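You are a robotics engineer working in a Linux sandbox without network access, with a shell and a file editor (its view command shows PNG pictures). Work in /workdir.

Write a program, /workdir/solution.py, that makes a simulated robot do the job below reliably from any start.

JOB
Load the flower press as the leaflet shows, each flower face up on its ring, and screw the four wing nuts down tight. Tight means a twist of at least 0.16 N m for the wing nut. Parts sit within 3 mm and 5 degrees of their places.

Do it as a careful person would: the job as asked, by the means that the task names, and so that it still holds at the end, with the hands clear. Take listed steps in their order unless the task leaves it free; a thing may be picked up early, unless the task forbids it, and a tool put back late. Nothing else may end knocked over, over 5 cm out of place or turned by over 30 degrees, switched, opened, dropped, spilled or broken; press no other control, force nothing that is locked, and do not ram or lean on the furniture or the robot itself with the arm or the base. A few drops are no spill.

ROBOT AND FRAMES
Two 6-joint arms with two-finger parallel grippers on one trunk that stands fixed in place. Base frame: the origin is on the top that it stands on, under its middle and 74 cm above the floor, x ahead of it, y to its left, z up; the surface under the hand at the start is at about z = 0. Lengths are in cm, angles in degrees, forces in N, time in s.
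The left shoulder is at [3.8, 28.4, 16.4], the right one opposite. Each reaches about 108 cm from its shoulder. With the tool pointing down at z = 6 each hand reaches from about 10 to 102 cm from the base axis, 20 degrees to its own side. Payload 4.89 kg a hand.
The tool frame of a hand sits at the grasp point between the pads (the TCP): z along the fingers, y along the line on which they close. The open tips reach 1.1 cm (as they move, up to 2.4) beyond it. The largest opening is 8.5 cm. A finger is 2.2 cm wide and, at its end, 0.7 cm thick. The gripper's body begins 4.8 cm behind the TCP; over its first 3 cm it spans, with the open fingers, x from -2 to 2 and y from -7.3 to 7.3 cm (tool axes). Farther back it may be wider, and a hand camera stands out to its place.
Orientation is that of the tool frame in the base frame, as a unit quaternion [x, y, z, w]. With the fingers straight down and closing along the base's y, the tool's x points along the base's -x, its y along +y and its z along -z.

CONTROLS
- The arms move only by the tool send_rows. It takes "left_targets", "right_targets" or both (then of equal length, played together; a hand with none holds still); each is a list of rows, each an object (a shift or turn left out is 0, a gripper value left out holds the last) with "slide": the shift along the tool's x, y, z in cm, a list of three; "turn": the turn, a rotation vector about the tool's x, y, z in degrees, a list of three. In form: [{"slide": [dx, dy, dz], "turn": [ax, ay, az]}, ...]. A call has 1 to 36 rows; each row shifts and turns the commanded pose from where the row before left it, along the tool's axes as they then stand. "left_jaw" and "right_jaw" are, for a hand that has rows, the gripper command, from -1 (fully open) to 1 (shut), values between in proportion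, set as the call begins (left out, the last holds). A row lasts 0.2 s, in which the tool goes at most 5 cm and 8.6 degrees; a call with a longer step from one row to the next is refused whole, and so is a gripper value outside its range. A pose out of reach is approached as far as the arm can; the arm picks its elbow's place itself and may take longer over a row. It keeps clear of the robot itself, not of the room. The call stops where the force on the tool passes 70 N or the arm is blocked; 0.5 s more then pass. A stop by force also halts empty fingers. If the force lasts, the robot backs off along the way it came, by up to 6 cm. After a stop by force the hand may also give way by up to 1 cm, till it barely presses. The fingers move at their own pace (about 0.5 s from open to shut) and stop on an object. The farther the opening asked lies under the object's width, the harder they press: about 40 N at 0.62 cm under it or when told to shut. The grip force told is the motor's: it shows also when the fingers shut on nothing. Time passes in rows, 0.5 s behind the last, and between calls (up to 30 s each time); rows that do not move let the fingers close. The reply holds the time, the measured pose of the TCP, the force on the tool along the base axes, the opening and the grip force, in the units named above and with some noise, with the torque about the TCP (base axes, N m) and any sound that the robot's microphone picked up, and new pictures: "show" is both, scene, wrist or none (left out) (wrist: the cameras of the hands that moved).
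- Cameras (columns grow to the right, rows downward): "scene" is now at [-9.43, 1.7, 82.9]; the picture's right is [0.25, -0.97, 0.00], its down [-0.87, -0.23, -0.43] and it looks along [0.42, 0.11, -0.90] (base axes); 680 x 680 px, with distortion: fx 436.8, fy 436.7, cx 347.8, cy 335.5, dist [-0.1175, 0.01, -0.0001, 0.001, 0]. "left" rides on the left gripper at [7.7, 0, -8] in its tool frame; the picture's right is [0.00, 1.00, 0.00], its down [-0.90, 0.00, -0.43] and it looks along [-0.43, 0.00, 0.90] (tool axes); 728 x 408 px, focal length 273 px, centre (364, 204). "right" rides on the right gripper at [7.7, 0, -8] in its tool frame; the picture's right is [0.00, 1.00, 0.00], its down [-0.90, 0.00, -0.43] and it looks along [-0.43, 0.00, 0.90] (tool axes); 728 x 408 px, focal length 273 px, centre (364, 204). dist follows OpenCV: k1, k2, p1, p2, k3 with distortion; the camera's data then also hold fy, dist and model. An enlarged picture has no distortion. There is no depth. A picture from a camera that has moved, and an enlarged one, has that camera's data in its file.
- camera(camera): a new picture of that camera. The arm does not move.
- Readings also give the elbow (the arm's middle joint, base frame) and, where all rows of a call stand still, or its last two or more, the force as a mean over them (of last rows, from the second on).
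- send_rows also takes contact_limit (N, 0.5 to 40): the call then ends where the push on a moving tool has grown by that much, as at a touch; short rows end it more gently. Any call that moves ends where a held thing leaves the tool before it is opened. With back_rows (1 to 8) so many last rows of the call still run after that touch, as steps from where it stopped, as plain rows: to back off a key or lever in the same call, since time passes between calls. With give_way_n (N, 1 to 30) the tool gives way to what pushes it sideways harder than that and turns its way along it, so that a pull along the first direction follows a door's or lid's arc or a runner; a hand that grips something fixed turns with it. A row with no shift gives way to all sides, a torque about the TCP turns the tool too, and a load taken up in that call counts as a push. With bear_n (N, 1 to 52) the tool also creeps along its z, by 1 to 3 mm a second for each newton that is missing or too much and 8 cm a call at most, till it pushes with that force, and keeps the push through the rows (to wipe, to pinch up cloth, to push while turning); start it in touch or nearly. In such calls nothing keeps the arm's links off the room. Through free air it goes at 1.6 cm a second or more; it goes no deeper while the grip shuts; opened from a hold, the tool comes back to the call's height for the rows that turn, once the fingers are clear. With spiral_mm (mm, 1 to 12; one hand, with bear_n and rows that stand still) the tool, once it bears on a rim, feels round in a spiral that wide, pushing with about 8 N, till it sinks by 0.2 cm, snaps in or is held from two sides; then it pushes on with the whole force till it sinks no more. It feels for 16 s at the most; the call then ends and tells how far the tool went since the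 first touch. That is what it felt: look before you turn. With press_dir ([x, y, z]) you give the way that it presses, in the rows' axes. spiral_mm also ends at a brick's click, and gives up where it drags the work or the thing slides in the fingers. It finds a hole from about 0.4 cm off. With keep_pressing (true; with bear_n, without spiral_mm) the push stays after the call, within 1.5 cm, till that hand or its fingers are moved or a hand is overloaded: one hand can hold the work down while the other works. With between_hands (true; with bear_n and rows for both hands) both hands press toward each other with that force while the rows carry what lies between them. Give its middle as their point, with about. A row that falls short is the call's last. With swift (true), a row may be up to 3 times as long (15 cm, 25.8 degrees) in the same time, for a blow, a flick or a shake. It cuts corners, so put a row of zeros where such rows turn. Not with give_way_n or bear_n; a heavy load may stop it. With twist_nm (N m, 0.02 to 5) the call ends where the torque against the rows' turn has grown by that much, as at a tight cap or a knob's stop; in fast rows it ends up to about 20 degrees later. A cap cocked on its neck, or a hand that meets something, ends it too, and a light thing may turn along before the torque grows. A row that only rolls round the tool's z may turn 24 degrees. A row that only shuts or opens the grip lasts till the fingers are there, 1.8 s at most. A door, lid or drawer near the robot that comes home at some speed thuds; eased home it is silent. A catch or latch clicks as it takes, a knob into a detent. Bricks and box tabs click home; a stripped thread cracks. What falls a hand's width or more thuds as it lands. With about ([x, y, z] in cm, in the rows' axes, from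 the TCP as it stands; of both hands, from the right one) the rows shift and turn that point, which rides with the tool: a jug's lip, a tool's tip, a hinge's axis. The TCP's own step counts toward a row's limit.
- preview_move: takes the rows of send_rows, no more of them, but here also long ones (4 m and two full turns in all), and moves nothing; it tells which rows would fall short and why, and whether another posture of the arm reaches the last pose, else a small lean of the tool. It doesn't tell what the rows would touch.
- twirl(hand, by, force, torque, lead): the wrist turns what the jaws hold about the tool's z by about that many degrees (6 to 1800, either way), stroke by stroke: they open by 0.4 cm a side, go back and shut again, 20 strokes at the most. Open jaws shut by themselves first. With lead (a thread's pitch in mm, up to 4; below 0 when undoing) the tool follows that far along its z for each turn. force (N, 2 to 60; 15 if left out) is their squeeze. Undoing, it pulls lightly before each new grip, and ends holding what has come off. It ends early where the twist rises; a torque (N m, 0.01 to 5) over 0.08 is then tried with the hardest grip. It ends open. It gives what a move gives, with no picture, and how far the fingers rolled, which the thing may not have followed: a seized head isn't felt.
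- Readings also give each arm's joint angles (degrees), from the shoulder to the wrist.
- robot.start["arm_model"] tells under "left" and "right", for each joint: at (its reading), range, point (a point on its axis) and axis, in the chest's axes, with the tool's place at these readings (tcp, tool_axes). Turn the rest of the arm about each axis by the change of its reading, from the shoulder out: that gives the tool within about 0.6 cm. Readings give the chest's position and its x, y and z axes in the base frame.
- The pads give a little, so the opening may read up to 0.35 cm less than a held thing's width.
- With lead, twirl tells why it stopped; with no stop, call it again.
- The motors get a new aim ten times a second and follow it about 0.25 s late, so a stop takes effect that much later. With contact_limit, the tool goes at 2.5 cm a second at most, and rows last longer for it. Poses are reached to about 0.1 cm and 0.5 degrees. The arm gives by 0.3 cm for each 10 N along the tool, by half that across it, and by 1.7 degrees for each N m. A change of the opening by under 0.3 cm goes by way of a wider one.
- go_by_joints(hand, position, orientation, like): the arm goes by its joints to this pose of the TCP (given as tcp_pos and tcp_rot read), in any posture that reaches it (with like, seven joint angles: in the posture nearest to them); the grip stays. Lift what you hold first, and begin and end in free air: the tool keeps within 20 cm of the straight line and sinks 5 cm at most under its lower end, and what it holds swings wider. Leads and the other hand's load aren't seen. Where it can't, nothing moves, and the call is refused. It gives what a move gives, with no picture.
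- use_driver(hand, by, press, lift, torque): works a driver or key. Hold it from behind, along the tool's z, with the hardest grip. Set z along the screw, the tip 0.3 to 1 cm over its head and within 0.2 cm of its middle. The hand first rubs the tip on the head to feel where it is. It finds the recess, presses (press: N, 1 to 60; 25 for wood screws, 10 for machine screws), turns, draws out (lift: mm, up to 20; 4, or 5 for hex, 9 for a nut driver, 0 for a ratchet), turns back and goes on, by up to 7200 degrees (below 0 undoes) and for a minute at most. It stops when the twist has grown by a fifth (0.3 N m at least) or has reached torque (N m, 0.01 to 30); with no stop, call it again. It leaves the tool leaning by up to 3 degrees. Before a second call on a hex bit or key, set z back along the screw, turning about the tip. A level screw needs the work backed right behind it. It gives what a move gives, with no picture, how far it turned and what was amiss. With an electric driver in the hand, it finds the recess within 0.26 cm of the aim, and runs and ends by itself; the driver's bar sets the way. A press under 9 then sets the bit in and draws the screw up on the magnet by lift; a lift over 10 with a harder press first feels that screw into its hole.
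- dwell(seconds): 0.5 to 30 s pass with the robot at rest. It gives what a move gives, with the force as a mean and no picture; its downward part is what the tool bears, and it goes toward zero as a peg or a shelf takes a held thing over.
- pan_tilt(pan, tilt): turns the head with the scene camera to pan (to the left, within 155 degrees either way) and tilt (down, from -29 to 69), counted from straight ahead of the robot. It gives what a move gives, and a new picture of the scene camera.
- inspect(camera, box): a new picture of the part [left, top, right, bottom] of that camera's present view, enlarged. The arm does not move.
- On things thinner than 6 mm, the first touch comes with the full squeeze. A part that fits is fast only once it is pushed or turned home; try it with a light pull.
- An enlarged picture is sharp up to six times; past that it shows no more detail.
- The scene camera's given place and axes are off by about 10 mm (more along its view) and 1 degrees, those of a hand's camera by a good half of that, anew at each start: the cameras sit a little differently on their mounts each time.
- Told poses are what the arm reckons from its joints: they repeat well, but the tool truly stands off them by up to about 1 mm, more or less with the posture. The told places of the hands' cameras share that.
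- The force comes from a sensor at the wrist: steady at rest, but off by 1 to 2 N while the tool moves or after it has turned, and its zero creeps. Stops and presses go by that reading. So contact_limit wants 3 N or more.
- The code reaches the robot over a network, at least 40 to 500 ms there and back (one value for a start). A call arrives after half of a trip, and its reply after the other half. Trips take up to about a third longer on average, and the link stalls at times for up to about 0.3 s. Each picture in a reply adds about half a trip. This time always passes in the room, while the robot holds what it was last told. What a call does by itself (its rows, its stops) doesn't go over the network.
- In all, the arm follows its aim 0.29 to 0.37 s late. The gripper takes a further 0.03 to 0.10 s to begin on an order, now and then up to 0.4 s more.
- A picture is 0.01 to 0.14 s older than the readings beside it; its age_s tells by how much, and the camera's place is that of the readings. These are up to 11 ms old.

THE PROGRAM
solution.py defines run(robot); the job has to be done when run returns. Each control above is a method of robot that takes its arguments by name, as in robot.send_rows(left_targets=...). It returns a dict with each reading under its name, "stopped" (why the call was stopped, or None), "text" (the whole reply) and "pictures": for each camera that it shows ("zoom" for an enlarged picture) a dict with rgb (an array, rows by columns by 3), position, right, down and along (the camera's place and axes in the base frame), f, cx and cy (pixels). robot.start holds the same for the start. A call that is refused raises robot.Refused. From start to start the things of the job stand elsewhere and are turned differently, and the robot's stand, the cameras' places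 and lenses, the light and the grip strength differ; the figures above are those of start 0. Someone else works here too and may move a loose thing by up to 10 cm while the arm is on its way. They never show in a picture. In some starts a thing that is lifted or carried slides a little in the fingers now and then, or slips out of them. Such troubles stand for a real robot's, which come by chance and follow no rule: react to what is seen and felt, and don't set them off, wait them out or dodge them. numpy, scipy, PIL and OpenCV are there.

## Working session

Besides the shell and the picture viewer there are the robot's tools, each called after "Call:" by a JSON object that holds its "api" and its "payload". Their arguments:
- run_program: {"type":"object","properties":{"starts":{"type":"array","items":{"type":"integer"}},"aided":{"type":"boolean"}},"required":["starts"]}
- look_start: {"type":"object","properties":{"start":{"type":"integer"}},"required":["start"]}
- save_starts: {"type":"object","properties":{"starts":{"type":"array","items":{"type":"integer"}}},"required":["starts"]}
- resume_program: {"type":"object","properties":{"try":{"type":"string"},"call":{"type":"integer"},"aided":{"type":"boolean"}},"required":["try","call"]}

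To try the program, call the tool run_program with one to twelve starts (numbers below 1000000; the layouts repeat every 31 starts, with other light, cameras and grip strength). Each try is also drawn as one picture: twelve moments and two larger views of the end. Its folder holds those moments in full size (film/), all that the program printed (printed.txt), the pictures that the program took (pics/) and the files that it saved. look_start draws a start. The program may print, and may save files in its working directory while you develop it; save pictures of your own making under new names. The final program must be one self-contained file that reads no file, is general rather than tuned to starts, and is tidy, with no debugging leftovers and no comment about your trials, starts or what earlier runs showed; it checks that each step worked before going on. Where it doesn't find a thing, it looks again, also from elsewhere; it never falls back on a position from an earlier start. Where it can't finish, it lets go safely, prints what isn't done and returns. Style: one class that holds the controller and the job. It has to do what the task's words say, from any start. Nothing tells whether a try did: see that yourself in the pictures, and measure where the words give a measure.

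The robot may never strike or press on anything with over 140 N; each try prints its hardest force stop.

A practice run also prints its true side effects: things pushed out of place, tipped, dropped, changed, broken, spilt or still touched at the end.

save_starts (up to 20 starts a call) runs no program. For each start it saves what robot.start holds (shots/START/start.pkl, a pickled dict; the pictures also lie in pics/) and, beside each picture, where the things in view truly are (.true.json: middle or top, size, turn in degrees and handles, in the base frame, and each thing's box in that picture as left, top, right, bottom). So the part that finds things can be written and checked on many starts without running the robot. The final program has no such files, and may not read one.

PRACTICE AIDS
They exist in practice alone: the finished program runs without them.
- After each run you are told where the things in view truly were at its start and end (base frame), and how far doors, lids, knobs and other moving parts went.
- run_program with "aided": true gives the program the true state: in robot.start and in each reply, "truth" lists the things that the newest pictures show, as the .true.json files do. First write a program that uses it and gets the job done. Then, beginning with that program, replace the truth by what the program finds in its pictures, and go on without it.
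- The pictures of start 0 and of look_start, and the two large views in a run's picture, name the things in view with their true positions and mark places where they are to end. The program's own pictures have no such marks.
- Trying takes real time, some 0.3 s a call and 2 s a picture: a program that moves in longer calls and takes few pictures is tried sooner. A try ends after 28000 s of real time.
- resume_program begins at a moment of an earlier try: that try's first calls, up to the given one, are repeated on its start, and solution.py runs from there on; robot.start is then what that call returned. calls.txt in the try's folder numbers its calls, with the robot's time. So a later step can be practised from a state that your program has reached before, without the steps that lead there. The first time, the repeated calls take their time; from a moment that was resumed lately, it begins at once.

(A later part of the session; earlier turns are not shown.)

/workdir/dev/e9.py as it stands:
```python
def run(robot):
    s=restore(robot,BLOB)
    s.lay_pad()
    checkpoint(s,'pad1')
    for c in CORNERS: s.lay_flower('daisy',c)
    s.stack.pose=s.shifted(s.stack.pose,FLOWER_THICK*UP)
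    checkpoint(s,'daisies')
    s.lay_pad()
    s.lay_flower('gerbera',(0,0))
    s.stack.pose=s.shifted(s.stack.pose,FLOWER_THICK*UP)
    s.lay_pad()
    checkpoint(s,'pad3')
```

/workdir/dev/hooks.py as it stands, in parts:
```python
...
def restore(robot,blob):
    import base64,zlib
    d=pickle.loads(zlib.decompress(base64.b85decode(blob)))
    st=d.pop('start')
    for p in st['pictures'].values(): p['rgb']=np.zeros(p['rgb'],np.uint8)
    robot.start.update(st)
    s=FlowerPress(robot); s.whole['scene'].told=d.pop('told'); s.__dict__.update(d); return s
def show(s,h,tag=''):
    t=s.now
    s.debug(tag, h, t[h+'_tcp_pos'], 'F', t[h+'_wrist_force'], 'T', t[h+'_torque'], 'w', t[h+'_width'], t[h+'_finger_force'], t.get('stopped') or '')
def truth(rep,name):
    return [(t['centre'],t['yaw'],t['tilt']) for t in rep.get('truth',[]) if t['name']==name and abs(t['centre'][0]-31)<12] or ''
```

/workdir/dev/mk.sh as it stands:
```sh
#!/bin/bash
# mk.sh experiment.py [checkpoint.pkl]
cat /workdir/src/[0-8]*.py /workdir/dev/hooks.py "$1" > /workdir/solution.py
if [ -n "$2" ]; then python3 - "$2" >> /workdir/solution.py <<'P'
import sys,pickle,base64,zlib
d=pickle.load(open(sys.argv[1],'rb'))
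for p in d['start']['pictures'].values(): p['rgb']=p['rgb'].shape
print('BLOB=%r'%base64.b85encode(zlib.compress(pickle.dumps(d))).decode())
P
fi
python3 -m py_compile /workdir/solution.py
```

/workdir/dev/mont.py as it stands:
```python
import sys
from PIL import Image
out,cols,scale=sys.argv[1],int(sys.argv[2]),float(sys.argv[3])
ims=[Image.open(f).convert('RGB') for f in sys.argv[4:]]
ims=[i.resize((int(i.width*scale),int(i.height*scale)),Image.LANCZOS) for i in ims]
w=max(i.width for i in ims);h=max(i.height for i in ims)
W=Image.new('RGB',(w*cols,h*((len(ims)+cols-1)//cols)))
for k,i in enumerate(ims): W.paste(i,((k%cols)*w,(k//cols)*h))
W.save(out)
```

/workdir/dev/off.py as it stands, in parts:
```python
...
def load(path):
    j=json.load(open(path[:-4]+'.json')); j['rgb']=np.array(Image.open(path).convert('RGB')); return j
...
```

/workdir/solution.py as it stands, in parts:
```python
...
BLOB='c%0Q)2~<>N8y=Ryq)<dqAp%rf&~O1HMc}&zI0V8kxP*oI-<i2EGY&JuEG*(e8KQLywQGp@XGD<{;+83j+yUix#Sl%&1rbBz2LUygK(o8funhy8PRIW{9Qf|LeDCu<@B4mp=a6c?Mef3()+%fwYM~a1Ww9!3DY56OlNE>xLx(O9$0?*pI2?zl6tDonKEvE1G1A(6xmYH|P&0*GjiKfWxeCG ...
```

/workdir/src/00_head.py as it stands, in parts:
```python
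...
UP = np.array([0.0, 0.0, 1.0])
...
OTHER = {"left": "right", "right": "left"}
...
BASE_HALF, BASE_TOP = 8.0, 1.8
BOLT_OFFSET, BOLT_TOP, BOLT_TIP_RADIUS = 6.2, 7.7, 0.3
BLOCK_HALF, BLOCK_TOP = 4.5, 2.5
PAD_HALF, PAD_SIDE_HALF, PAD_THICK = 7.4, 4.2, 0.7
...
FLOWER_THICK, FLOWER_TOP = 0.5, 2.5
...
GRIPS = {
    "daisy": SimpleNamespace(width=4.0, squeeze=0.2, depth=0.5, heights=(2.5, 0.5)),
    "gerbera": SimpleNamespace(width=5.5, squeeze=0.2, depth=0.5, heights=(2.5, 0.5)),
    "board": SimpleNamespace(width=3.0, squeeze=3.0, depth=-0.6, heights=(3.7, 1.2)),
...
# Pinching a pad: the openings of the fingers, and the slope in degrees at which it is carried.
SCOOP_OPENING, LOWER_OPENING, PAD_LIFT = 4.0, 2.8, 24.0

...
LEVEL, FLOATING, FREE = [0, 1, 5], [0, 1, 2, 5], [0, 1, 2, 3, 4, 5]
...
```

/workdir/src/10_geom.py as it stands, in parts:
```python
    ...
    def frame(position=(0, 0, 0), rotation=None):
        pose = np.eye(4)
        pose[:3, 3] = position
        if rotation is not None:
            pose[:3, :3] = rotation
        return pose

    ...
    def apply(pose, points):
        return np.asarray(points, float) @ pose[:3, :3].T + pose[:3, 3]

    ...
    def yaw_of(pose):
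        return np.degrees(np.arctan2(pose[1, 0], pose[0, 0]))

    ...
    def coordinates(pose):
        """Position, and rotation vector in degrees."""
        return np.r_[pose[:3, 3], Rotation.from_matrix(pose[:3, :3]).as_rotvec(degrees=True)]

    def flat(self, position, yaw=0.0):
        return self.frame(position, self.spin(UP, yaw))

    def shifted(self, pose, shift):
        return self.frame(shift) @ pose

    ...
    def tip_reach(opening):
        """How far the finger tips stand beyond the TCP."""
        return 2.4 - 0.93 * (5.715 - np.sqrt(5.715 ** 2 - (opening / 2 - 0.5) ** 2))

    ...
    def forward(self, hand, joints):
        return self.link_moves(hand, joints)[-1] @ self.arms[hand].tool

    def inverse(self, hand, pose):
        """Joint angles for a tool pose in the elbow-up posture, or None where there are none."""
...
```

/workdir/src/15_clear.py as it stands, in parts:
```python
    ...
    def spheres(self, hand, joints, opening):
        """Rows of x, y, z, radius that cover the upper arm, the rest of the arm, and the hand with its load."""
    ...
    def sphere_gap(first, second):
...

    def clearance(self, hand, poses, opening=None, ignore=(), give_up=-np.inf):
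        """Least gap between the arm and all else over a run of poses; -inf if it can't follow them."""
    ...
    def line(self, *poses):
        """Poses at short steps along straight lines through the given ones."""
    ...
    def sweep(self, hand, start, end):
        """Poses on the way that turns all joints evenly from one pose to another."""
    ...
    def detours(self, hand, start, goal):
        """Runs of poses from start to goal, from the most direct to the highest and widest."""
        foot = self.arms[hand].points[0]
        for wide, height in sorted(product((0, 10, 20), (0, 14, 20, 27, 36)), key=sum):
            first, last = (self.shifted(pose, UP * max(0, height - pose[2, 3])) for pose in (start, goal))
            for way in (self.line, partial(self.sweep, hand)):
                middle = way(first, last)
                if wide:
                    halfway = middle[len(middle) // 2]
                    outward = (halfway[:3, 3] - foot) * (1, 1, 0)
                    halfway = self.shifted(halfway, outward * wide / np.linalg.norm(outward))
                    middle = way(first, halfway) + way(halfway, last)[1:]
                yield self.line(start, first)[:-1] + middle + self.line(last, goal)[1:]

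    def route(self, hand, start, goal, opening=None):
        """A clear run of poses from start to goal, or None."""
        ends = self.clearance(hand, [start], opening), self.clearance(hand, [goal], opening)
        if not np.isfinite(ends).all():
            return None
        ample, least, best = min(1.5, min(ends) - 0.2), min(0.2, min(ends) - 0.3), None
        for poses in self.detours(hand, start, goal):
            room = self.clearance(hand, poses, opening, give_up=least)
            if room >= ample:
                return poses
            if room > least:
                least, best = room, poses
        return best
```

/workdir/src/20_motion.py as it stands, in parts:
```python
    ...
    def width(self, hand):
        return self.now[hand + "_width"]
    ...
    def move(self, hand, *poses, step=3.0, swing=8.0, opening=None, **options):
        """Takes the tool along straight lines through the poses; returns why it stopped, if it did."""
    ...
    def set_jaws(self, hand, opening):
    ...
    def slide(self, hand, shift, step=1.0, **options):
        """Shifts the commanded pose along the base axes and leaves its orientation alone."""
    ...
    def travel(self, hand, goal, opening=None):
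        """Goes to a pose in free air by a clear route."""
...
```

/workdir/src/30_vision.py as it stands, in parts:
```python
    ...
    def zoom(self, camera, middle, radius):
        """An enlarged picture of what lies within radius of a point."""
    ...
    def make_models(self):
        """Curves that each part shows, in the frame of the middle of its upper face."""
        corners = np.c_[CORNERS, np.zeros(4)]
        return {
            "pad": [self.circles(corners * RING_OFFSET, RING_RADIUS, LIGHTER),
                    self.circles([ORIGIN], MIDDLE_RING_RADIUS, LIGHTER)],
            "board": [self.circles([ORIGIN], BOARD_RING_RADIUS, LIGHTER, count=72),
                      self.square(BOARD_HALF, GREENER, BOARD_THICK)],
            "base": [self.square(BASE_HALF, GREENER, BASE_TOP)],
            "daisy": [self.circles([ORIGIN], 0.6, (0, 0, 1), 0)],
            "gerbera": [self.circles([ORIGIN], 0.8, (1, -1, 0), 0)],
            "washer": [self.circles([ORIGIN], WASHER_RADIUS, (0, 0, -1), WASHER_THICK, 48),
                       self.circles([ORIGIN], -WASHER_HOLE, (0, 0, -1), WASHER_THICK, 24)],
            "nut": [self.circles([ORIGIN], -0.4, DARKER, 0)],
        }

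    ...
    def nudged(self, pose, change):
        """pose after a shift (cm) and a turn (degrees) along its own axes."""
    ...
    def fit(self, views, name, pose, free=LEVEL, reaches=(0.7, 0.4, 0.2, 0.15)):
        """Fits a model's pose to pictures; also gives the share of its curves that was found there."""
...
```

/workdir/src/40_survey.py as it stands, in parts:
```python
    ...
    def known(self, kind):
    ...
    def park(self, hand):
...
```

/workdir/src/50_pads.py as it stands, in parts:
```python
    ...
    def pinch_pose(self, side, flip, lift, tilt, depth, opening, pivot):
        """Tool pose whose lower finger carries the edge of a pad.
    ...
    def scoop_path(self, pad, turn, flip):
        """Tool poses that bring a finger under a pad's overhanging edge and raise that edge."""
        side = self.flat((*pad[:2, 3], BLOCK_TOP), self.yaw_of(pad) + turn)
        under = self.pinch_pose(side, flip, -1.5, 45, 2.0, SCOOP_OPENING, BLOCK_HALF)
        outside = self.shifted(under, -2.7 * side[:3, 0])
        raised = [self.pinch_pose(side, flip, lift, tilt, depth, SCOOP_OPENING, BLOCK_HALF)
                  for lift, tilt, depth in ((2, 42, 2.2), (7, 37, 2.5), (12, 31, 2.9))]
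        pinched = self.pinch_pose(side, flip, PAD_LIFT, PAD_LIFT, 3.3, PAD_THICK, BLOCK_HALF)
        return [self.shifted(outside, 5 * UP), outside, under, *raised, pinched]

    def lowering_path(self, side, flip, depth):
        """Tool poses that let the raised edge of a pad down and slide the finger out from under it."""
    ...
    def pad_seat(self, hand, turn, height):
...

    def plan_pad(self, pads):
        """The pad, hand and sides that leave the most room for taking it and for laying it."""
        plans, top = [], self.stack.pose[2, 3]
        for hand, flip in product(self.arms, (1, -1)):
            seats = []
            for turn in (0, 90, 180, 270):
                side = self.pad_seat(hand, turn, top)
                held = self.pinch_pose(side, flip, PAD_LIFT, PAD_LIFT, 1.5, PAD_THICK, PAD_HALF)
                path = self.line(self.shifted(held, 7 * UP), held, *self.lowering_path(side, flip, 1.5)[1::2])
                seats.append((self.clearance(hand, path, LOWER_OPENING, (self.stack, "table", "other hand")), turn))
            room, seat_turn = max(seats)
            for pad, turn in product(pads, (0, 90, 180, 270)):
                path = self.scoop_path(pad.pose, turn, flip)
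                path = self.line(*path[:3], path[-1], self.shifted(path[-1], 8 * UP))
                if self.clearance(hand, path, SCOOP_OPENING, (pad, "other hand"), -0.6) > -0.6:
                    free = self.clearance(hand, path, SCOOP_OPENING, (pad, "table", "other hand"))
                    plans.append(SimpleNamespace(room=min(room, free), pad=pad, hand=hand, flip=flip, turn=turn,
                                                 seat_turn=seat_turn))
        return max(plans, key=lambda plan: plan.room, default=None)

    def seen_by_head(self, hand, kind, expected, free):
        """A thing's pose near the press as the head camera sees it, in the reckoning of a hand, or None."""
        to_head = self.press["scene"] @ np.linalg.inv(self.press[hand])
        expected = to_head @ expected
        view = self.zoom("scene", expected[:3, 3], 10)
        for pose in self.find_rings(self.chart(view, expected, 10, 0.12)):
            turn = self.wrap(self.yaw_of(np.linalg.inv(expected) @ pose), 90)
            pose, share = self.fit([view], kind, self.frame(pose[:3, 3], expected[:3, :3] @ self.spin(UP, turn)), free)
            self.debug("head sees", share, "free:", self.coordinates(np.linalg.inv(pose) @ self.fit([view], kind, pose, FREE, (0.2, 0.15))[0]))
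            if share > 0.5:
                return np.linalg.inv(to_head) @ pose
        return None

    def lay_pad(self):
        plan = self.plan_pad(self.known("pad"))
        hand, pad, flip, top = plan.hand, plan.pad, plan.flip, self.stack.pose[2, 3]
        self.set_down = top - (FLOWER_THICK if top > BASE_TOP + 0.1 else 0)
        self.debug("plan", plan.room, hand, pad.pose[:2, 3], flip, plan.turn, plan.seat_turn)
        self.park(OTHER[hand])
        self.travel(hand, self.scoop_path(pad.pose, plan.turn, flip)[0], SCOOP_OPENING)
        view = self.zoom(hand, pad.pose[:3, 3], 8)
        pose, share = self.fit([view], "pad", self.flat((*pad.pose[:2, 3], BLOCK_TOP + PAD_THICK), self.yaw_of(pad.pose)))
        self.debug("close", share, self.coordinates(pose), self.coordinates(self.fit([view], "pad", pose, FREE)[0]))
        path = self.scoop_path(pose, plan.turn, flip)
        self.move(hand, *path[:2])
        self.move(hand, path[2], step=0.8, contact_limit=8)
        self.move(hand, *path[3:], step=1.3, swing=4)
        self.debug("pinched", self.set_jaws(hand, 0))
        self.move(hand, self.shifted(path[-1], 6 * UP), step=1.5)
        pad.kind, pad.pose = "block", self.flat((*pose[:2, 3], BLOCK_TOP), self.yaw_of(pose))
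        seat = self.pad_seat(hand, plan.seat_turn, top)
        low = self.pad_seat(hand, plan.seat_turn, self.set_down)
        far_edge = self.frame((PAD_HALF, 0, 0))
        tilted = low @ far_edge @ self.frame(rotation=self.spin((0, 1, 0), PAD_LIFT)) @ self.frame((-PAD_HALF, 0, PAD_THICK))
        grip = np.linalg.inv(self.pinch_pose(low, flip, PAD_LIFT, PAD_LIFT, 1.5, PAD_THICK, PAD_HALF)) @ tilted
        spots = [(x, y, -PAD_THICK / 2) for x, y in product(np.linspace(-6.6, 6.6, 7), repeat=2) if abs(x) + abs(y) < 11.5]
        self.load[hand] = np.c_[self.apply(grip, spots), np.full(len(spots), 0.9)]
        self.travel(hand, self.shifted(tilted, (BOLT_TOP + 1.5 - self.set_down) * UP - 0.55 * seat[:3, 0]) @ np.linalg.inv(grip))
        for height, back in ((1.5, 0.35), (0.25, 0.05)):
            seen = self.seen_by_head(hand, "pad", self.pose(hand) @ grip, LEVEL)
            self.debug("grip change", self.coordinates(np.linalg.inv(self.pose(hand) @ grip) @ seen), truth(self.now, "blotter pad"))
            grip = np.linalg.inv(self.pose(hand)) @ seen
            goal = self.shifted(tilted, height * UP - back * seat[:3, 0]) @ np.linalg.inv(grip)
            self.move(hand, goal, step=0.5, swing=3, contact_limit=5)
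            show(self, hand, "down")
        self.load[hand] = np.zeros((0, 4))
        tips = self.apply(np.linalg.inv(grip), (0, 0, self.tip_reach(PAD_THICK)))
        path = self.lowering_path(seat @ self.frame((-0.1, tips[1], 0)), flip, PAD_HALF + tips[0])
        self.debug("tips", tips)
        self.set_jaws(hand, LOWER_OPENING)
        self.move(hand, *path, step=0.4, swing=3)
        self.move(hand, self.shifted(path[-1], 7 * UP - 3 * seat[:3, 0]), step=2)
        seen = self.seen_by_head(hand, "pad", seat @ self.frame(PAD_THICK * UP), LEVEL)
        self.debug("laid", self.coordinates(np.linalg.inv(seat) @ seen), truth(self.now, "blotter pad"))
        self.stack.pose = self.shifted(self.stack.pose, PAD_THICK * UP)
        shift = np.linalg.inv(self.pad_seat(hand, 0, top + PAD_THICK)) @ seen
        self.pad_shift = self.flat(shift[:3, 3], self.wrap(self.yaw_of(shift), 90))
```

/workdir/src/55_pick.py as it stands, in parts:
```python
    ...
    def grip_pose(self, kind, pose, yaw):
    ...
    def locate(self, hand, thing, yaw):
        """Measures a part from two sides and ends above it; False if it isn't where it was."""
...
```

```bash
cd /workdir; python3 - <<'E'
p='src/15_clear.py'; t=open(p).read()
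t=t.replace('''                yield self.line(start, first)[:-1] + middle + self.line(last, goal)[1:]
''','''                yield self.line(start, first)[:-1] + middle + self.line(last, goal)[1:]
        ends = [self.shifted(pose, UP * max(0, 14 - pose[2, 3])) for pose in (start, goal)]
        joints = [self.inverse(hand, pose) for pose in ends]
        if joints[0] is not None and joints[1] is not None:
            for offset in np.random.default_rng(0).normal(0, 25, (60, 6)):
                via = self.forward(hand, np.mean(joints, axis=0) + offset)
                if via[2, 3] > 15:
                    yield (self.line(start, ends[0])[:-1] + self.sweep(hand, ends[0], via)[:-1]
                           + self.sweep(hand, via, ends[1]) + self.line(ends[1], goal)[1:])
''')
t=t.replace('''    def route(self, hand, start, goal, opening=None):''','''    def route(self, hand, start, goal, opening=None, ignore=()):''')
t=t.replace("ends = self.clearance(hand, [start], opening), self.clearance(hand, [goal], opening)","ends = [self.clearance(hand, [pose], opening, ignore) for pose in (start, goal)]")
t=t.replace("room = self.clearance(hand, poses, opening, give_up=least)","room = self.clearance(hand, poses, opening, ignore, least)")
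t+='''    def in_view(self, hand, pose, point):
        """How far the arm at a pose stays from the head camera's line of sight to a point."""
        camera = self.whole["scene"].told[:3, 3]
        sight = np.c_[np.linspace(point, camera, 30)[4:], np.zeros(26)]
        return self.sphere_gap(sight, np.vstack(self.spheres(hand, self.inverse(hand, pose), 1.0)[:2]))

'''
open(p,'w').write(t)
p='src/50_pads.py'; t=open(p).read()
old=t[t.index('    def plan_pad'):t.index('    def seen_by_head')]
t=t.replace(old,'''    def tilted_pad(self, seat):
        """Pose of a pad's upper face when its far edge stands on a seat and its near edge is raised."""
        return self.nudged(seat, (PAD_HALF, 0, 0, 0, PAD_LIFT, 0)) @ self.frame((-PAD_HALF, 0, PAD_THICK))

    def pad_grip(self, flip):
        """The usual pose of a pinched pad in the tool's frame, and spheres that cover the pad."""
        grip = np.linalg.inv(self.pinch_pose(np.eye(4), flip, PAD_LIFT, PAD_LIFT, PAD_DEPTH, PAD_THICK, PAD_HALF))
        grip = grip @ self.tilted_pad(np.eye(4))
        spots = [(x, y, -PAD_THICK / 2) for x, y in product(np.linspace(-6.6, 6.6, 7), repeat=2) if abs(x) + abs(y) < 11.5]
        return grip, np.c_[self.apply(grip, spots), np.full(len(spots), 0.9)]

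    def pad_hover(self, seat, grip):
        shift = (BOLT_TOP + 1.5 - seat[2, 3]) * UP - 0.55 * seat[:3, 0]
        return self.shifted(self.tilted_pad(seat), shift) @ np.linalg.inv(grip)

    def plan_pad(self, pads, height):
        """The pad, hand and sides that leave the most room for taking, carrying and laying it."""
        plans = []
        for hand, flip in product(self.arms, (1, -1)):
            seats = []
            for turn in (0, 90, 180, 270):
                seat = self.pad_seat(hand, turn, height)
                hover = self.pad_hover(seat, self.pad_grip(flip)[0])
                path = self.line(hover, *self.lowering_path(seat, flip, PAD_DEPTH))
                room = self.clearance(hand, path, LOWER_OPENING, (self.stack, "table", "other hand"), -0.5)
                if room > -0.5:
                    seats.append((min(room, self.in_view(hand, hover, seat[:3, 3]) - 4), seat, hover))
            for pad, turn in product(pads, (0, 90, 180, 270)):
                path = self.scoop_path(pad.pose, turn, flip)
                steps = self.line(*path[:3], *path[-2:])
                if self.clearance(hand, steps, SCOOP_OPENING, (pad, "other hand"), -0.6) > -0.6:
                    free = self.clearance(hand, steps, SCOOP_OPENING, (pad, "table", "other hand"))
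                    for room, seat, hover in seats:
                        change = np.abs(self.inverse(hand, hover) - self.inverse(hand, path[-1])).max()
                        plans.append(SimpleNamespace(merit=min(room, free, 1.5) - change / 200, pad=pad, hand=hand,
                                                     flip=flip, turn=turn, seat=seat, hover=hover, path=path))
        for plan in sorted(plans, key=lambda plan: -plan.merit)[:12]:
            hand, empty = plan.hand, self.load[plan.hand]
            there = self.route(hand, self.pose(hand), plan.path[0], SCOOP_OPENING, ("other hand",))
            self.load[hand] = self.pad_grip(plan.flip)[1]
            back = there and self.route(hand, plan.path[-1], plan.hover, PAD_THICK, (plan.pad, "other hand"))
            self.load[hand] = empty
            if back:
                return plan
        return None

''')
t=t.replace("*raised, pinched]","*raised, pinched, self.shifted(pinched, 6 * UP)]")
old=t[t.index('    def lay_pad'):]
t=t.replace(old,'''    def lay_pad(self):
        top = self.stack.pose[2, 3]
        rest = top - (FLOWER_THICK if top > BASE_TOP + 0.1 else 0)
        plan = self.plan_pad(self.known("pad"), rest)
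        hand, pad, flip, seat = plan.hand, plan.pad, plan.flip, plan.seat
        self.debug("plan", plan.merit, hand, pad.pose[:2, 3], flip, plan.turn, self.yaw_of(seat))
        self.park(OTHER[hand])
        self.travel(hand, plan.path[0], SCOOP_OPENING)
        view = self.zoom(hand, pad.pose[:3, 3], 8)
        pose, share = self.fit([view], "pad", self.flat((*pad.pose[:2, 3], BLOCK_TOP + PAD_THICK), self.yaw_of(pad.pose)))
        self.debug("close", share, self.coordinates(pose))
        path = self.scoop_path(pose, plan.turn, flip)
        self.move(hand, *path[:2])
        self.move(hand, path[2], step=0.8, contact_limit=8)
        self.move(hand, *path[3:-1], step=1.3, swing=4)
        self.debug("pinched", self.set_jaws(hand, 0))
        self.move(hand, path[-1], step=1.5)
        pad.kind, pad.pose = "block", self.flat((*pose[:2, 3], BLOCK_TOP), self.yaw_of(pose))
        grip, self.load[hand] = self.pad_grip(flip)
        self.travel(hand, plan.hover)
        for height, back in ((1.5, 0.35), (0.25, 0.05)):
            seen = self.seen_by_head(hand, "pad", self.pose(hand) @ grip, LEVEL)
            self.debug("grip change", self.coordinates(np.linalg.inv(self.pose(hand) @ grip) @ seen), truth(self.now, "blotter pad"))
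            grip = np.linalg.inv(self.pose(hand)) @ seen
            goal = self.shifted(self.tilted_pad(seat), height * UP - back * seat[:3, 0]) @ np.linalg.inv(grip)
            if height > 1:
                self.move(hand, self.shifted(goal, (BOLT_TOP - rest - height) * UP - 0.2 * seat[:3, 0]), step=1, swing=3)
            self.move(hand, goal, step=0.5, swing=3, contact_limit=5)
            show(self, hand, "down")
        self.load[hand] = np.zeros((0, 4))
        tips = self.apply(np.linalg.inv(grip), (0, 0, self.tip_reach(PAD_THICK)))
        path = self.lowering_path(seat @ self.frame((0.1, tips[1], top - rest)), flip, PAD_HALF + tips[0])
        self.debug("tips", tips)
        self.set_jaws(hand, LOWER_OPENING)
        self.move(hand, *path, step=0.4, swing=3)
        self.move(hand, self.shifted(path[-1], 7 * UP - 3 * seat[:3, 0]), step=2)
        place = self.pad_seat(hand, 0, top + PAD_THICK)
        seen = self.seen_by_head(hand, "pad", place, LEVEL)
        self.pad_shift = np.linalg.inv(place) @ seen
        self.debug("laid", self.coordinates(self.pad_shift), truth(self.now, "blotter pad"))
        self.stack.pose = self.shifted(self.stack.pose, PAD_THICK * UP)

''')
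open(p,'w').write(t)
p='src/00_head.py'; t=open(p).read()
t=t.replace("SCOOP_OPENING, LOWER_OPENING, PAD_LIFT = 4.0, 2.8, 24.0","SCOOP_OPENING, LOWER_OPENING, PAD_DEPTH, PAD_LIFT = 4.0, 2.8, 1.6, 24.0")
open(p,'w').write(t)
E
dev/mk.sh dev/e9.py runs/014_start0/ck_survey_53.pkl
```

```text
(no output)
```

Call:
{"api": "resume_program", "payload": {"try": "runs/014_start0", "call": 53, "aided": true}}

```text
start 0: the program crashed; ended at 226 s after 65 calls; force stops 0; side effects: press bloom2 broken; picture: runs/017_start0/film.png
truly, at the start (base frame, cm): blotter pad middle [25.0, 32.4, 2.9], turned -75.0 degrees; blotter pad middle [25.8, 52.3, 2.9], turned -108.0 degrees; blotter pad middle [48.2, 42.5, 2.9], turned -101.0 degrees; daisy head middle [46.7, 19.1, 2.3], turned -91.0 degrees; daisy head middle [46.5, 11.9, 2.3], turned -91.0 degrees; daisy head middle [46.4, 4.7, 2.3], turned -91.0 degrees; daisy head middle [46.2, -2.5, 2.3], turned -91.0 degrees; gerbera head middle [46.1, -10.5, 2.3], turned -91.0 degrees; press top board middle [24.1, -7.6, 4.6], turned -68.0 degrees; washer middle [25.0, -22.2, 1.9], turned -90.0 degrees; washer middle [30.0, -22.2, 1.9], turned -90.0 degrees; washer middle [35.0, -22.2, 1.9], turned -90.0 degrees; washer middle [40.0, -22.2, 1.9], turned -90.0 degrees; wing nut middle [43.5, -34.9, 1.0], turned 174.0 degrees; wing nut middle [53.5, -26.6, 1.0], turned -13.0 degrees; wing nut middle [10.9, -22.8, 1.0], turned 160.0 degrees
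truly, at the end (base frame, cm): blotter pad middle [25.0, 32.4, 2.9], turned -75.0 degrees; blotter pad middle [30.5, 12.8, 2.2], turned -90.0 degrees; blotter pad middle [48.2, 42.5, 2.9], turned -101.0 degrees; daisy head middle [33.5, 15.7, 2.8], turned -15.0 degrees; daisy head middle [46.4, 4.7, 2.3], turned -90.0 degrees; daisy head middle [46.2, -2.5, 2.3], turned -91.0 degrees; gerbera head middle [46.1, -10.5, 2.3], turned -91.0 degrees; press top board middle [24.1, -7.6, 4.6], turned -68.0 degrees; washer middle [25.0, -22.2, 1.9], turned -90.0 degrees; washer middle [30.0, -22.2, 1.9], turned -90.0 degrees; washer middle [35.0, -22.2, 1.9], turned -90.0 degrees; washer middle [40.0, -22.2, 1.9], turned -90.0 degrees; wing nut middle [43.5, -34.9, 1.0], turned 174.0 degrees; wing nut middle [53.5, -26.6, 1.0], turned -13.0 degrees; wing nut middle [10.9, -22.8, 1.0], turned 160.0 degrees; wing nut middle [38.0, -36.2, 1.0], turned -63.0 degrees
] [([25.0, 32.4, 2.9], -75.0, 0), ([30.5, 12.8, 2.2], -90.0, 0)]
[166s #71] checkpoint pad1
[174s #73] sight daisy 0.5 [46.66 18.99  2.5 ] 0.0
[174s #73] sight daisy 0.5 [46.66 18.99  2.5 ] 0.0
[174s #73] sight daisy 1.0 [46.63 19.02  0.5 ] 0.0
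[176s #75] sight daisy 0.667 [47.57 18.48  0.5 ] 0.0
[176s #75] locate daisy [46.65 19.05  2.28] miss 0.006
[179s #78] gripped left [46.66, 19.02, 4.26] F [-0.1, 0.8, 0.8] T [-0.08, -0.01, 0.0] w 3.87 2.4 
[185s #82] in hand daisy 0.778 [0.05 0.06 0.   0.   0.   0.  ]
[188s #86] over left [33.43, 15.61, 4.83] F [-0.2, -0.4, 1.5] T [0.04, 0.02, -0.03] w 3.87 2.3 
[191s #89] sight daisy 0.722 [33.36 15.7   3.  ] 0.0
[191s #89] laid daisy [-0.01 -0.06  0.  ] [2.91 2.75 0.  ]
[194s #91] sight daisy 0.5 [46.54 11.86  2.5 ] 0.0
[194s #91] sight daisy 0.5 [46.54 11.86  2.5 ] 0.0
[194s #91] sight daisy 1.0 [46.47 11.83  0.5 ] 0.0
[196s #93] sight daisy 0.667 [47.38 11.26  0.5 ] 0.0
[196s #93] locate daisy [46.48 11.85  2.3 ] miss 0.009
[201s #97] gripped left [46.44, 11.87, 4.2] F [0.0, -0.3, 0.7] T [0.04, -0.01, 0.0] w 3.87 3.3 
[205s #101] in hand daisy 0.778 [-0.05  0.07  0.    0.   -0.    0.  ]
[208s #104] over left [33.35, 9.88, 4.82] F [-0.4, -0.7, 0.1] T [0.09, -0.05, -0.01] w 3.87 3.1 
[210s #107] sight daisy 0.694 [33.34  9.92  3.  ] 0.0
[210s #107] laid daisy [-0.03 -0.01  0.  ] [ 2.9  -3.03  0.  ]
[213s #109] sight daisy 0.5 [46.32  4.58  2.5 ] 0.0
[213s #109] sight daisy 0.5 [46.32  4.58  2.5 ] 0.0
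[213s #109] sight daisy 1.0 [46.32  4.61  0.5 ] 0.0
[215s #111] sight daisy 0.694 [47.23  4.11  0.5 ] 0.0
[215s #111] locate daisy [46.32  4.64  2.29] miss 0.029
[219s #114] gripped left [46.38, 4.67, 4.25] F [0.1, 0.6, -0.6] T [-0.08, 0.01, 0.01] w 4.03 0.1 stopped in row 1 (left hand): the held thing left the tool; the commanded pose is now the measured one
[226s #118] in hand daisy 0.0 [ 0.27 -0.13  0.   -0.   -0.   -0.  ]
Traceback (most recent call last):
  File "solution.py", line 1185, in run
    for c in CORNERS: s.lay_flower('daisy',c)
                      ~~~~~~~~~~~~^^^^^^^^^^^
  File "solution.py", line 1143, in lay_flower
    position = place - self.pose(hand)[:3, :3] @ held[:3, 3]
                                                 ~~~~^^^^^^^
TypeError: 'NoneType' object is not subscriptable
```

```bash
cd /workdir; head -c 1500 runs/017_start0/printed.txt; ls runs/017_start0/pics | grep png | tr '\n' ' '; python3 dev/mont.py /tmp/m.png 3 0.6 $(ls runs/017_start0/pics/*zoom.png | tail -11) runs/017_start0/film/$(ls runs/017_start0/film | tail -1); ls runs/017_start0/film
```

```text
[131s #53] plan 1.101 left [25.9  52.34] 1 180 -90.07
[137s #55] close 0.978 [25.87 52.43  3.2   0.    0.   72.3 ]
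[143s #59] pinched 0.68
[154s #63] head sees 0.961 free: [-0.01 -0.02  0.04  0.41  0.5   0.2 ]
[154s #63] grip change [ 0.15 -0.12 -0.   -0.    0.   -0.29] [([25.0, 32.4, 2.9], -75.0, 0), ([30.4, 12.7, 12.5], -90.0, 25)]
[158s #65] down left [30.53, 20.19, 10.04] F [-0.3, -0.8, -0.1] T [0.08, -0.01, 0.04] w 0.68 39.7 
[158s #66] head sees 0.961 free: [-0.02 -0.03  0.06  0.42  0.36  0.16]
[158s #66] grip change [ 0.01  0.06 -0.    0.   -0.    0.07] [([25.0, 32.4, 2.9], -75.0, 0), ([30.6, 12.6, 6.6], -90.0, 25)]
[159s #67] down left [30.45, 19.9, 8.79] F [-1.6, 2.4, 1.0] T [-0.02, 0.05, -0.18] w 0.68 39.6 
[159s #67] tips [-5.96  0.04 -0.35]
[166s #71] head sees 0.956 free: [-0.02 -0.01  0.05  0.07 -0.42 -0.01]
[166s #71] laid [ 0.02 -0.22  0.    0.    0.   -0.03] [([25.0, 32.4, 2.9], -75.0, 0), ([30.5, 12.8, 2.2], -90.0, 0)]
[166s #71] checkpoint pad1
[174s #73] sight daisy 0.5 [46.66 18.99  2.5 ] 0.0
[174s #73] sight daisy 0.5 [46.66 18.99  2.5 ] 0.0
[174s #73] sight daisy 1.0 [46.63 19.02  0.5 ] 0.0
[176s #75] sight daisy 0.667 [47.57 18.48  0.5 ] 0.0
[176s #75] locate daisy [46.65 19.05  2.28] miss 0.006
[179s #78] gripped left [46.66, 19.02, 4.26] F [-0.1, 0.8, 0.8] T [-0.08, -0.01, 0.0] w 3.87 2.4 
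[185s #82] in hand daisy 0.778 [0.05 0.06 0.   0.   0.   0.  ]
[188s #86] over left [33.43, 15.61, 4.83] F [-0.2, -0.4, 1.5] T [0.04, 0.02, -0.03] w 3.87 2.3 
[191072_zoom.png 074_zoom.png 084_zoom.png 087_zoom.png 093_zoom.png 096_zoom.png 098_zoom.png 106_zoom.png 113_zoom.png 116_zoom.png 118_zoom.png 127_zoom.png 133_zoom.png 135_zoom.png 137_zoom.png 145_zoom.png 00_131s.png
01_140s.png
02_153s.png
03_153s.png
04_165s.png
05_174s.png
06_183s.png
07_194s.png
08_205s.png
09_205s.png
10_217s.png
11_226s.png
```

View /workdir/runs/017_start0/film.png

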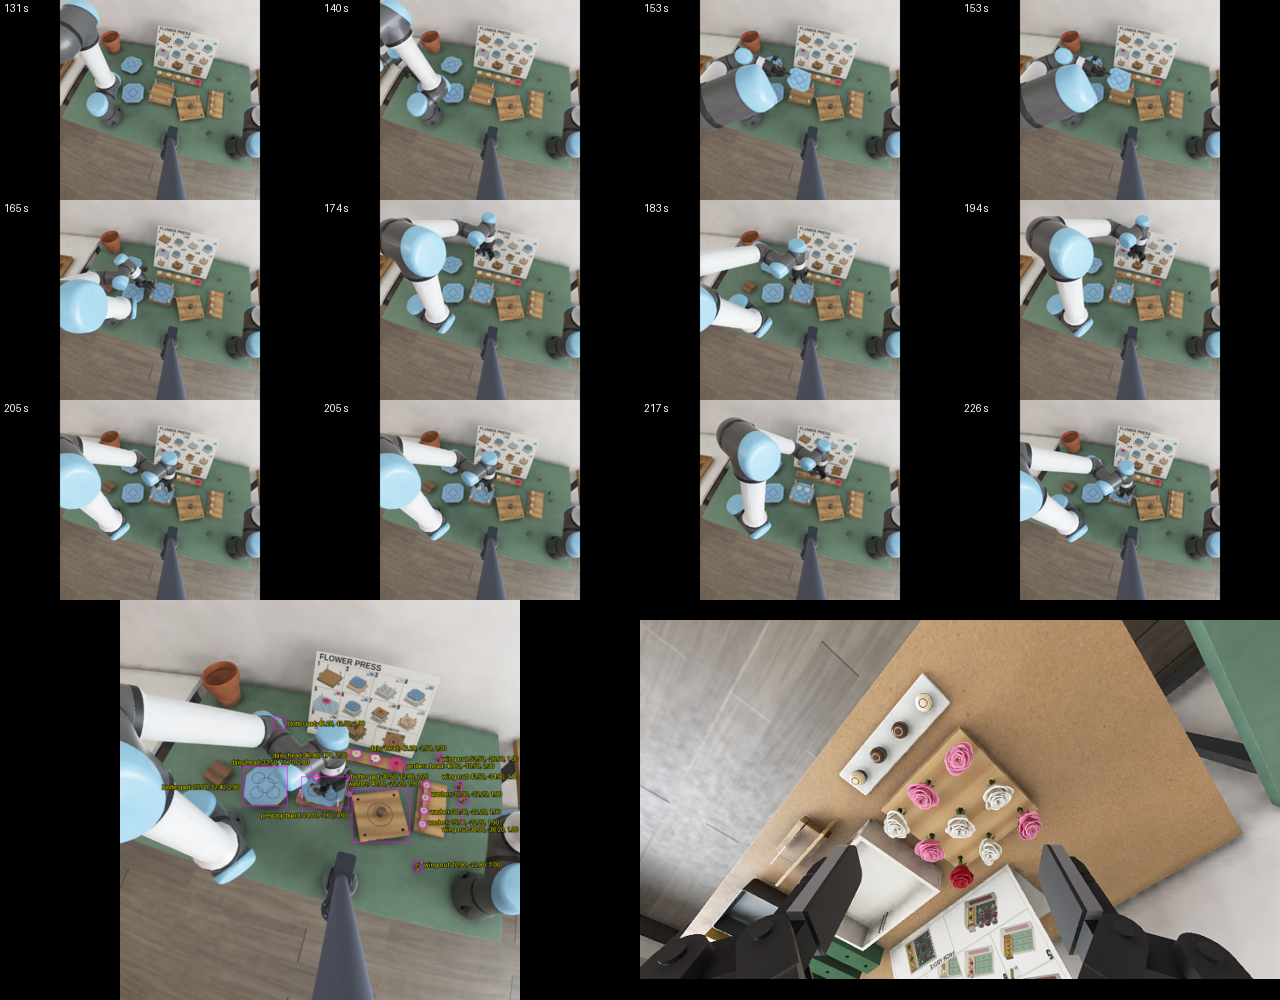

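```bash
cd /workdir; python3 dev/mont.py /tmp/m.png 3 0.6 runs/017_start0/pics/{096,098,106,127,135,137,145}_zoom.png; grep -n "" runs/017_start0/calls.txt | sed -n 108,118p | cut -c1-200
```

```text
108:108 213.0 s send_rows
109:109 213.1 s inspect
110:110 214.8 s send_rows
111:111 214.9 s inspect
112:112 215.8 s send_rows
113:113 217.3 s send_rows
114:114 218.9 s send_rows
115:115 220.2 s send_rows
116:116 224.7 s send_rows
117:117 226.3 s send_rows
118:118 226.3 s inspect
```

View /tmp/m.png

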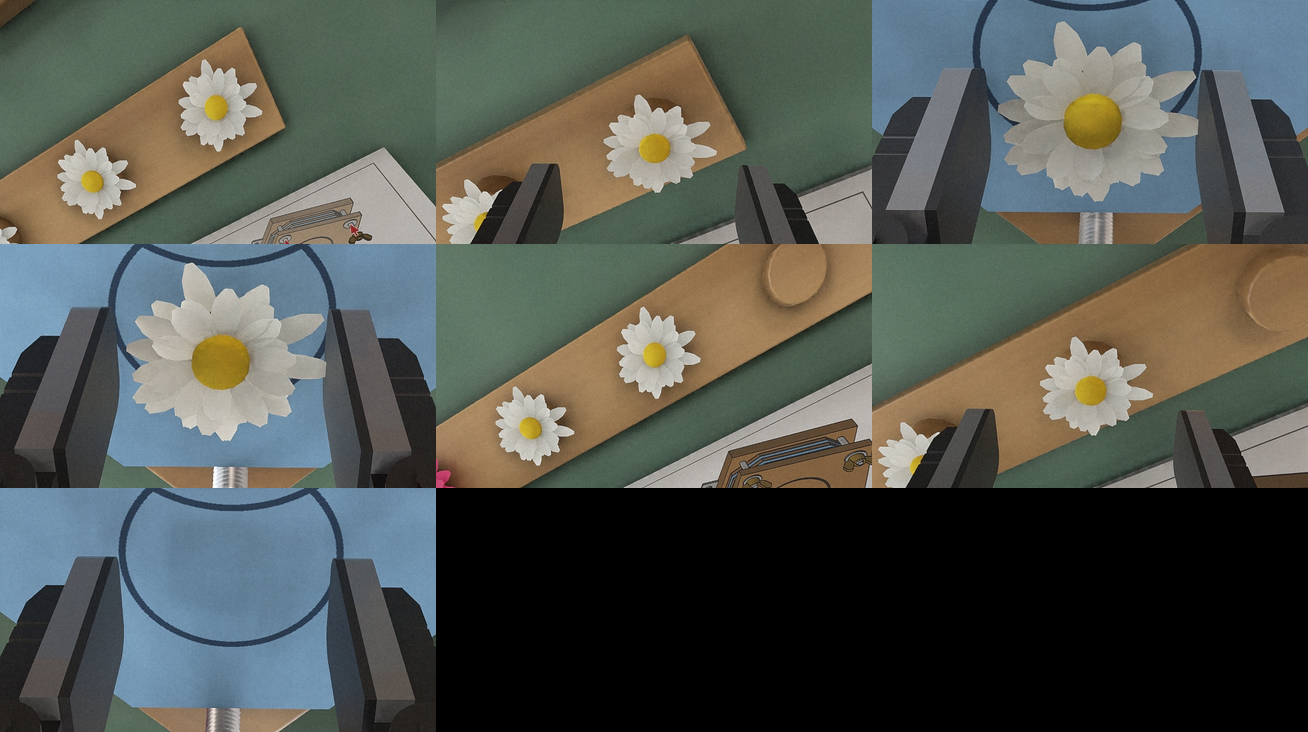

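```bash
cd /workdir; sed -i 's/"daisy": SimpleNamespace(width=4.0, squeeze=0.2, depth=0.5, heights=(2.5, 0.5))/"daisy": SimpleNamespace(width=4.0, squeeze=0.2, depth=0.3, heights=(2.3, 0.3))/' src/00_head.py; sed -i 's/"daisy": \[self.circles(\[ORIGIN\], 0.6,/"daisy": [self.circles([ORIGIN], 0.54,/' src/30_vision.py; cat > dev/e10.py <<'E'
def run(robot):
    s=restore(robot,BLOB); h='left'
    s.debug=lambda *a: None
    rng=np.random.default_rng(1)
    fl=sorted(s.known('daisy'),key=lambda t:-t.pose[1,3])+s.known('gerbera')
    for t,seq in zip(fl,([5.2,3.8],[5.2,4.3,3.8],[4.6,4.25,3.9,3.55],[4.6,4.17,3.85],[6.6,6.2,5.85,5.5,5.15])):
        s.locate(h,t,0 if t.kind=='gerbera' else -30)
        print(t.kind,t.pose[:3,3],seq)
        out=[]
        for k in range(10 if t.kind=='daisy' else 3):
            g=s.grip_pose(t.kind,s.shifted(t.pose,(0,0,0)),rng.uniform(-35,35))
            g=s.shifted(g,(*rng.uniform(-.08,.08,2),0))
            s.move(h,g,step=1.5,opening=seq[0])
            for w in seq[1:]:
                s.set_jaws(h,w)
                if s.now[h+'_finger_force']>1 or w==seq[-1] or s.now['stopped']: out.append(f"{s.width(h)}/{s.now[h+'_finger_force']}"+('!' if s.now['stopped'] else ''))
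            s.set_jaws(h,seq[0])
        print('  ',' '.join(out))
        s.slide(h,5*UP,step=2)
E
dev/mk.sh dev/e10.py runs/014_start0/ck_survey_53.pkl
```

```text
(no output)
```

Call:
{"api": "resume_program", "payload": {"try": "runs/014_start0", "call": 53}}

```text
start 0: the program ran to its end; ended at 384 s after 203 calls; force stops 0; side effects: press bloom0 broken; press bloom1 broken; press bloom2 broken; picture: runs/018_start0/film.png
truly, at the start (base frame, cm): blotter pad middle [25.0, 32.4, 2.9], turned -75.0 degrees; blotter pad middle [25.8, 52.3, 2.9], turned -108.0 degrees; blotter pad middle [48.2, 42.5, 2.9], turned -101.0 degrees; daisy head middle [46.7, 19.1, 2.3], turned -91.0 degrees; daisy head middle [46.5, 11.9, 2.3], turned -91.0 degrees; daisy head middle [46.4, 4.7, 2.3], turned -91.0 degrees; daisy head middle [46.2, -2.5, 2.3], turned -91.0 degrees; gerbera head middle [46.1, -10.5, 2.3], turned -91.0 degrees; press top board middle [24.1, -7.6, 4.6], turned -68.0 degrees; washer middle [25.0, -22.2, 1.9], turned -90.0 degrees; washer middle [30.0, -22.2, 1.9], turned -90.0 degrees; washer middle [35.0, -22.2, 1.9], turned -90.0 degrees; washer middle [40.0, -22.2, 1.9], turned -90.0 degrees; wing nut middle [43.5, -34.9, 1.0], turned 174.0 degrees; wing nut middle [53.5, -26.6, 1.0], turned -13.0 degrees; wing nut middle [10.9, -22.8, 1.0], turned 160.0 degrees
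truly, at the end (base frame, cm): blotter pad middle [25.0, 32.4, 2.9], turned -75.0 degrees; blotter pad middle [25.8, 52.3, 2.9], turned -108.0 degrees; blotter pad middle [48.2, 42.5, 2.9], turned -101.0 degrees; daisy head middle [46.8, 19.2, 2.3], turned -92.0 degrees; daisy head middle [46.5, 11.9, 2.3], turned -91.0 degrees; daisy head middle [46.3, 4.7, 2.3], turned -93.0 degrees; daisy head middle [46.2, -2.4, 2.3], turned -90.0 degrees; gerbera head middle [46.1, -10.6, 2.3], turned -91.0 degrees; press top board middle [24.1, -7.6, 4.6], turned -68.0 degrees; washer middle [25.0, -22.2, 1.9], turned -90.0 degrees; washer middle [30.0, -22.2, 1.9], turned -90.0 degrees; washer middle [35.0, -22.2, 1.9], turned -90.0 degrees; washer middle [40.0, -22.2, 1.9], turned -90.0 degrees; wing nut middle [43.5, -34.9, 1.0], turned 174.0 degrees; wing nut middle [53.5, -26.6, 1.0], turned -13.0 degrees; wing nut middle [10.9, -22.8, 1.0], turned 160.0 degrees
daisy [46.66 19.07  2.3 ] [5.2, 3.8]
   3.8/0.0! 3.8/0.1 3.8/0.0 3.8/0.0 3.8/0.0 3.8/0.1 3.8/0.1 3.8/0.0 3.8/0.1 3.8/0.1
daisy [46.49 11.84  2.3 ] [5.2, 4.3, 3.8]
   3.93/2.6 3.87/3.3 3.8/0.1! 3.8/0.0 3.85/0.8 3.85/0.5 3.85/0.0 3.87/1.1 3.77/0.7 3.85/2.5
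daisy [46.33  4.66  2.3 ] [4.6, 4.25, 3.9, 3.55]
   3.59/0.0! 3.59/0.1 3.59/0.0 3.56/0.1! 3.56/0.1 3.56/0.2 3.56/0.1 3.56/0.0 3.56/0.0 3.56/0.0
daisy [46.18 -2.53  2.3 ] [4.6, 4.17, 3.85]
   3.93/1.6 3.93/1.0 4.29/0.1! 3.87/0.5 3.87/1.3 3.87/0.0 3.93/0.5 3.87/0.0 3.87/0.1 3.87/0.0
gerbera [ 45.98 -10.55   2.5 ] [6.6, 6.2, 5.85, 5.5, 5.15]
   5.25/4.0 5.2/4.1 5.25/2.6!
```

```bash
cd /workdir; sed -i 's/squeeze=0.2, depth=0.3, heights=(2.3, 0.3))/squeeze=0.2, depth=0.7, heights=(2.3, 0.3))/; s/"gerbera": SimpleNamespace(width=5.5, squeeze=0.2, depth=0.5, heights=(2.5, 0.5))/"gerbera": SimpleNamespace(width=5.5, squeeze=0.2, depth=0.7, heights=(2.3, 0.3))/' src/00_head.py; sed -i 's/\[4.6,4.25,3.9,3.55\],\[4.6,4.17,3.85\],\[6.6,6.2,5.85,5.5,5.15\]/[4.6,4.25,3.9],[4.6,4.3,3.65],[6.6,6.0,5.65,5.3]/; s/range(10 if t.kind==.daisy. else 3)/range(7)/' dev/e10.py; dev/mk.sh dev/e10.py runs/014_start0/ck_survey_53.pkl
```

```text
(no output)
```

Call:
{"api": "resume_program", "payload": {"try": "runs/014_start0", "call": 53}}

```text
start 0: the program ran to its end; ended at 336 s after 165 calls; force stops 0; side effects: press bloom0 broken; press bloom1 broken; picture: runs/019_start0/film.png
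truly, at the start (base frame, cm): blotter pad middle [25.0, 32.4, 2.9], turned -75.0 degrees; blotter pad middle [25.8, 52.3, 2.9], turned -108.0 degrees; blotter pad middle [48.2, 42.5, 2.9], turned -101.0 degrees; daisy head middle [46.7, 19.1, 2.3], turned -91.0 degrees; daisy head middle [46.5, 11.9, 2.3], turned -91.0 degrees; daisy head middle [46.4, 4.7, 2.3], turned -91.0 degrees; daisy head middle [46.2, -2.5, 2.3], turned -91.0 degrees; gerbera head middle [46.1, -10.5, 2.3], turned -91.0 degrees; press top board middle [24.1, -7.6, 4.6], turned -68.0 degrees; washer middle [25.0, -22.2, 1.9], turned -90.0 degrees; washer middle [30.0, -22.2, 1.9], turned -90.0 degrees; washer middle [35.0, -22.2, 1.9], turned -90.0 degrees; washer middle [40.0, -22.2, 1.9], turned -90.0 degrees; wing nut middle [43.5, -34.9, 1.0], turned 174.0 degrees; wing nut middle [53.5, -26.6, 1.0], turned -13.0 degrees; wing nut middle [10.9, -22.8, 1.0], turned 160.0 degrees
truly, at the end (base frame, cm): blotter pad middle [25.0, 32.4, 2.9], turned -75.0 degrees; blotter pad middle [25.8, 52.3, 2.9], turned -108.0 degrees; blotter pad middle [48.2, 42.5, 2.9], turned -101.0 degrees; daisy head middle [46.6, 19.1, 2.3], turned -91.0 degrees; daisy head middle [46.5, 12.0, 2.3], turned -92.0 degrees; daisy head middle [46.4, 4.7, 2.3], turned -92.0 degrees; daisy head middle [46.3, -2.5, 2.3], turned -91.0 degrees; gerbera head middle [46.0, -10.5, 2.3], turned -91.0 degrees; press top board middle [24.1, -7.6, 4.6], turned -68.0 degrees; washer middle [25.0, -22.2, 1.9], turned -90.0 degrees; washer middle [30.0, -22.2, 1.9], turned -90.0 degrees; washer middle [35.0, -22.2, 1.9], turned -90.0 degrees; washer middle [40.0, -22.2, 1.9], turned -90.0 degrees; wing nut middle [43.5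, -34.9, 1.0], turned 174.0 degrees; wing nut middle [53.5, -26.6, 1.0], turned -13.0 degrees; wing nut middle [10.9, -22.8, 1.0], turned 160.0 degrees
daisy [46.65 19.06  2.3 ] [5.2, 3.8]
   3.8/0.0! 3.8/0.1 3.8/0.0 3.8/0.0 3.8/0.1 3.8/0.0 3.8/0.0
daisy [46.49 11.85  2.3 ] [5.2, 4.3, 3.8]
   3.87/1.6 3.85/0.0! 3.87/0.0 3.85/0.0 3.85/0.1 3.87/0.8 3.85/1.8
daisy [46.33  4.65  2.3 ] [4.6, 4.25, 3.9]
   3.95/0.4 3.95/0.7 4.0/0.8 3.95/1.6 3.95/1.3 3.95/0.8 3.95/0.2
daisy [46.16 -2.57  2.3 ] [4.6, 4.3, 3.65]
   3.85/5.2 3.85/4.6 3.77/5.0 3.85/4.6 3.8/3.9 3.85/4.7 3.8/5.6
gerbera [ 45.97 -10.55   2.3 ] [6.6, 6.0, 5.65, 5.3]
   5.41/0.6 5.28/3.1 5.36/0.5 5.36/0.7 5.41/0.5 5.41/0.6 5.36/2.1
```

```bash
cd /workdir; cat > dev/e10.py <<'E'
def run(robot):
    s=restore(robot,BLOB); h='left'
    s.debug=lambda *a: None
    rng=np.random.default_rng(1)
    t=sorted(s.known('daisy'),key=lambda t:-t.pose[1,3])[0]
    s.locate(h,t,-30)
    g=s.grip_pose(t.kind,t.pose,rng.uniform(-35,35)); g=s.shifted(g,(*rng.uniform(-.08,.08,2),0))
    s.move(h,g,step=1.5,opening=5.2); s.zoom(h,t.pose[:3,3],2.4)
    s.set_jaws(h,3.8); print(s.now['text']); print([k for k in s.now])
    s.zoom(h,t.pose[:3,3],2.4)
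    s.slide(h,UP*1); show(s,h); s.zoom(h,t.pose[:3,3]+UP,2.4); s.slide(h,-UP)
    for w in (3.45,3.1,2.7):
        s.set_jaws(h,w); print(w,s.width(h),s.now[h+'_finger_force'],s.now['stopped'],s.now.get('sound'))
        s.zoom(h,t.pose[:3,3],2.4)
    s.set_jaws(h,5.2); s.slide(h,UP*5)
E
dev/mk.sh dev/e10.py runs/014_start0/ck_survey_53.pkl
```

```text
(no output)
```

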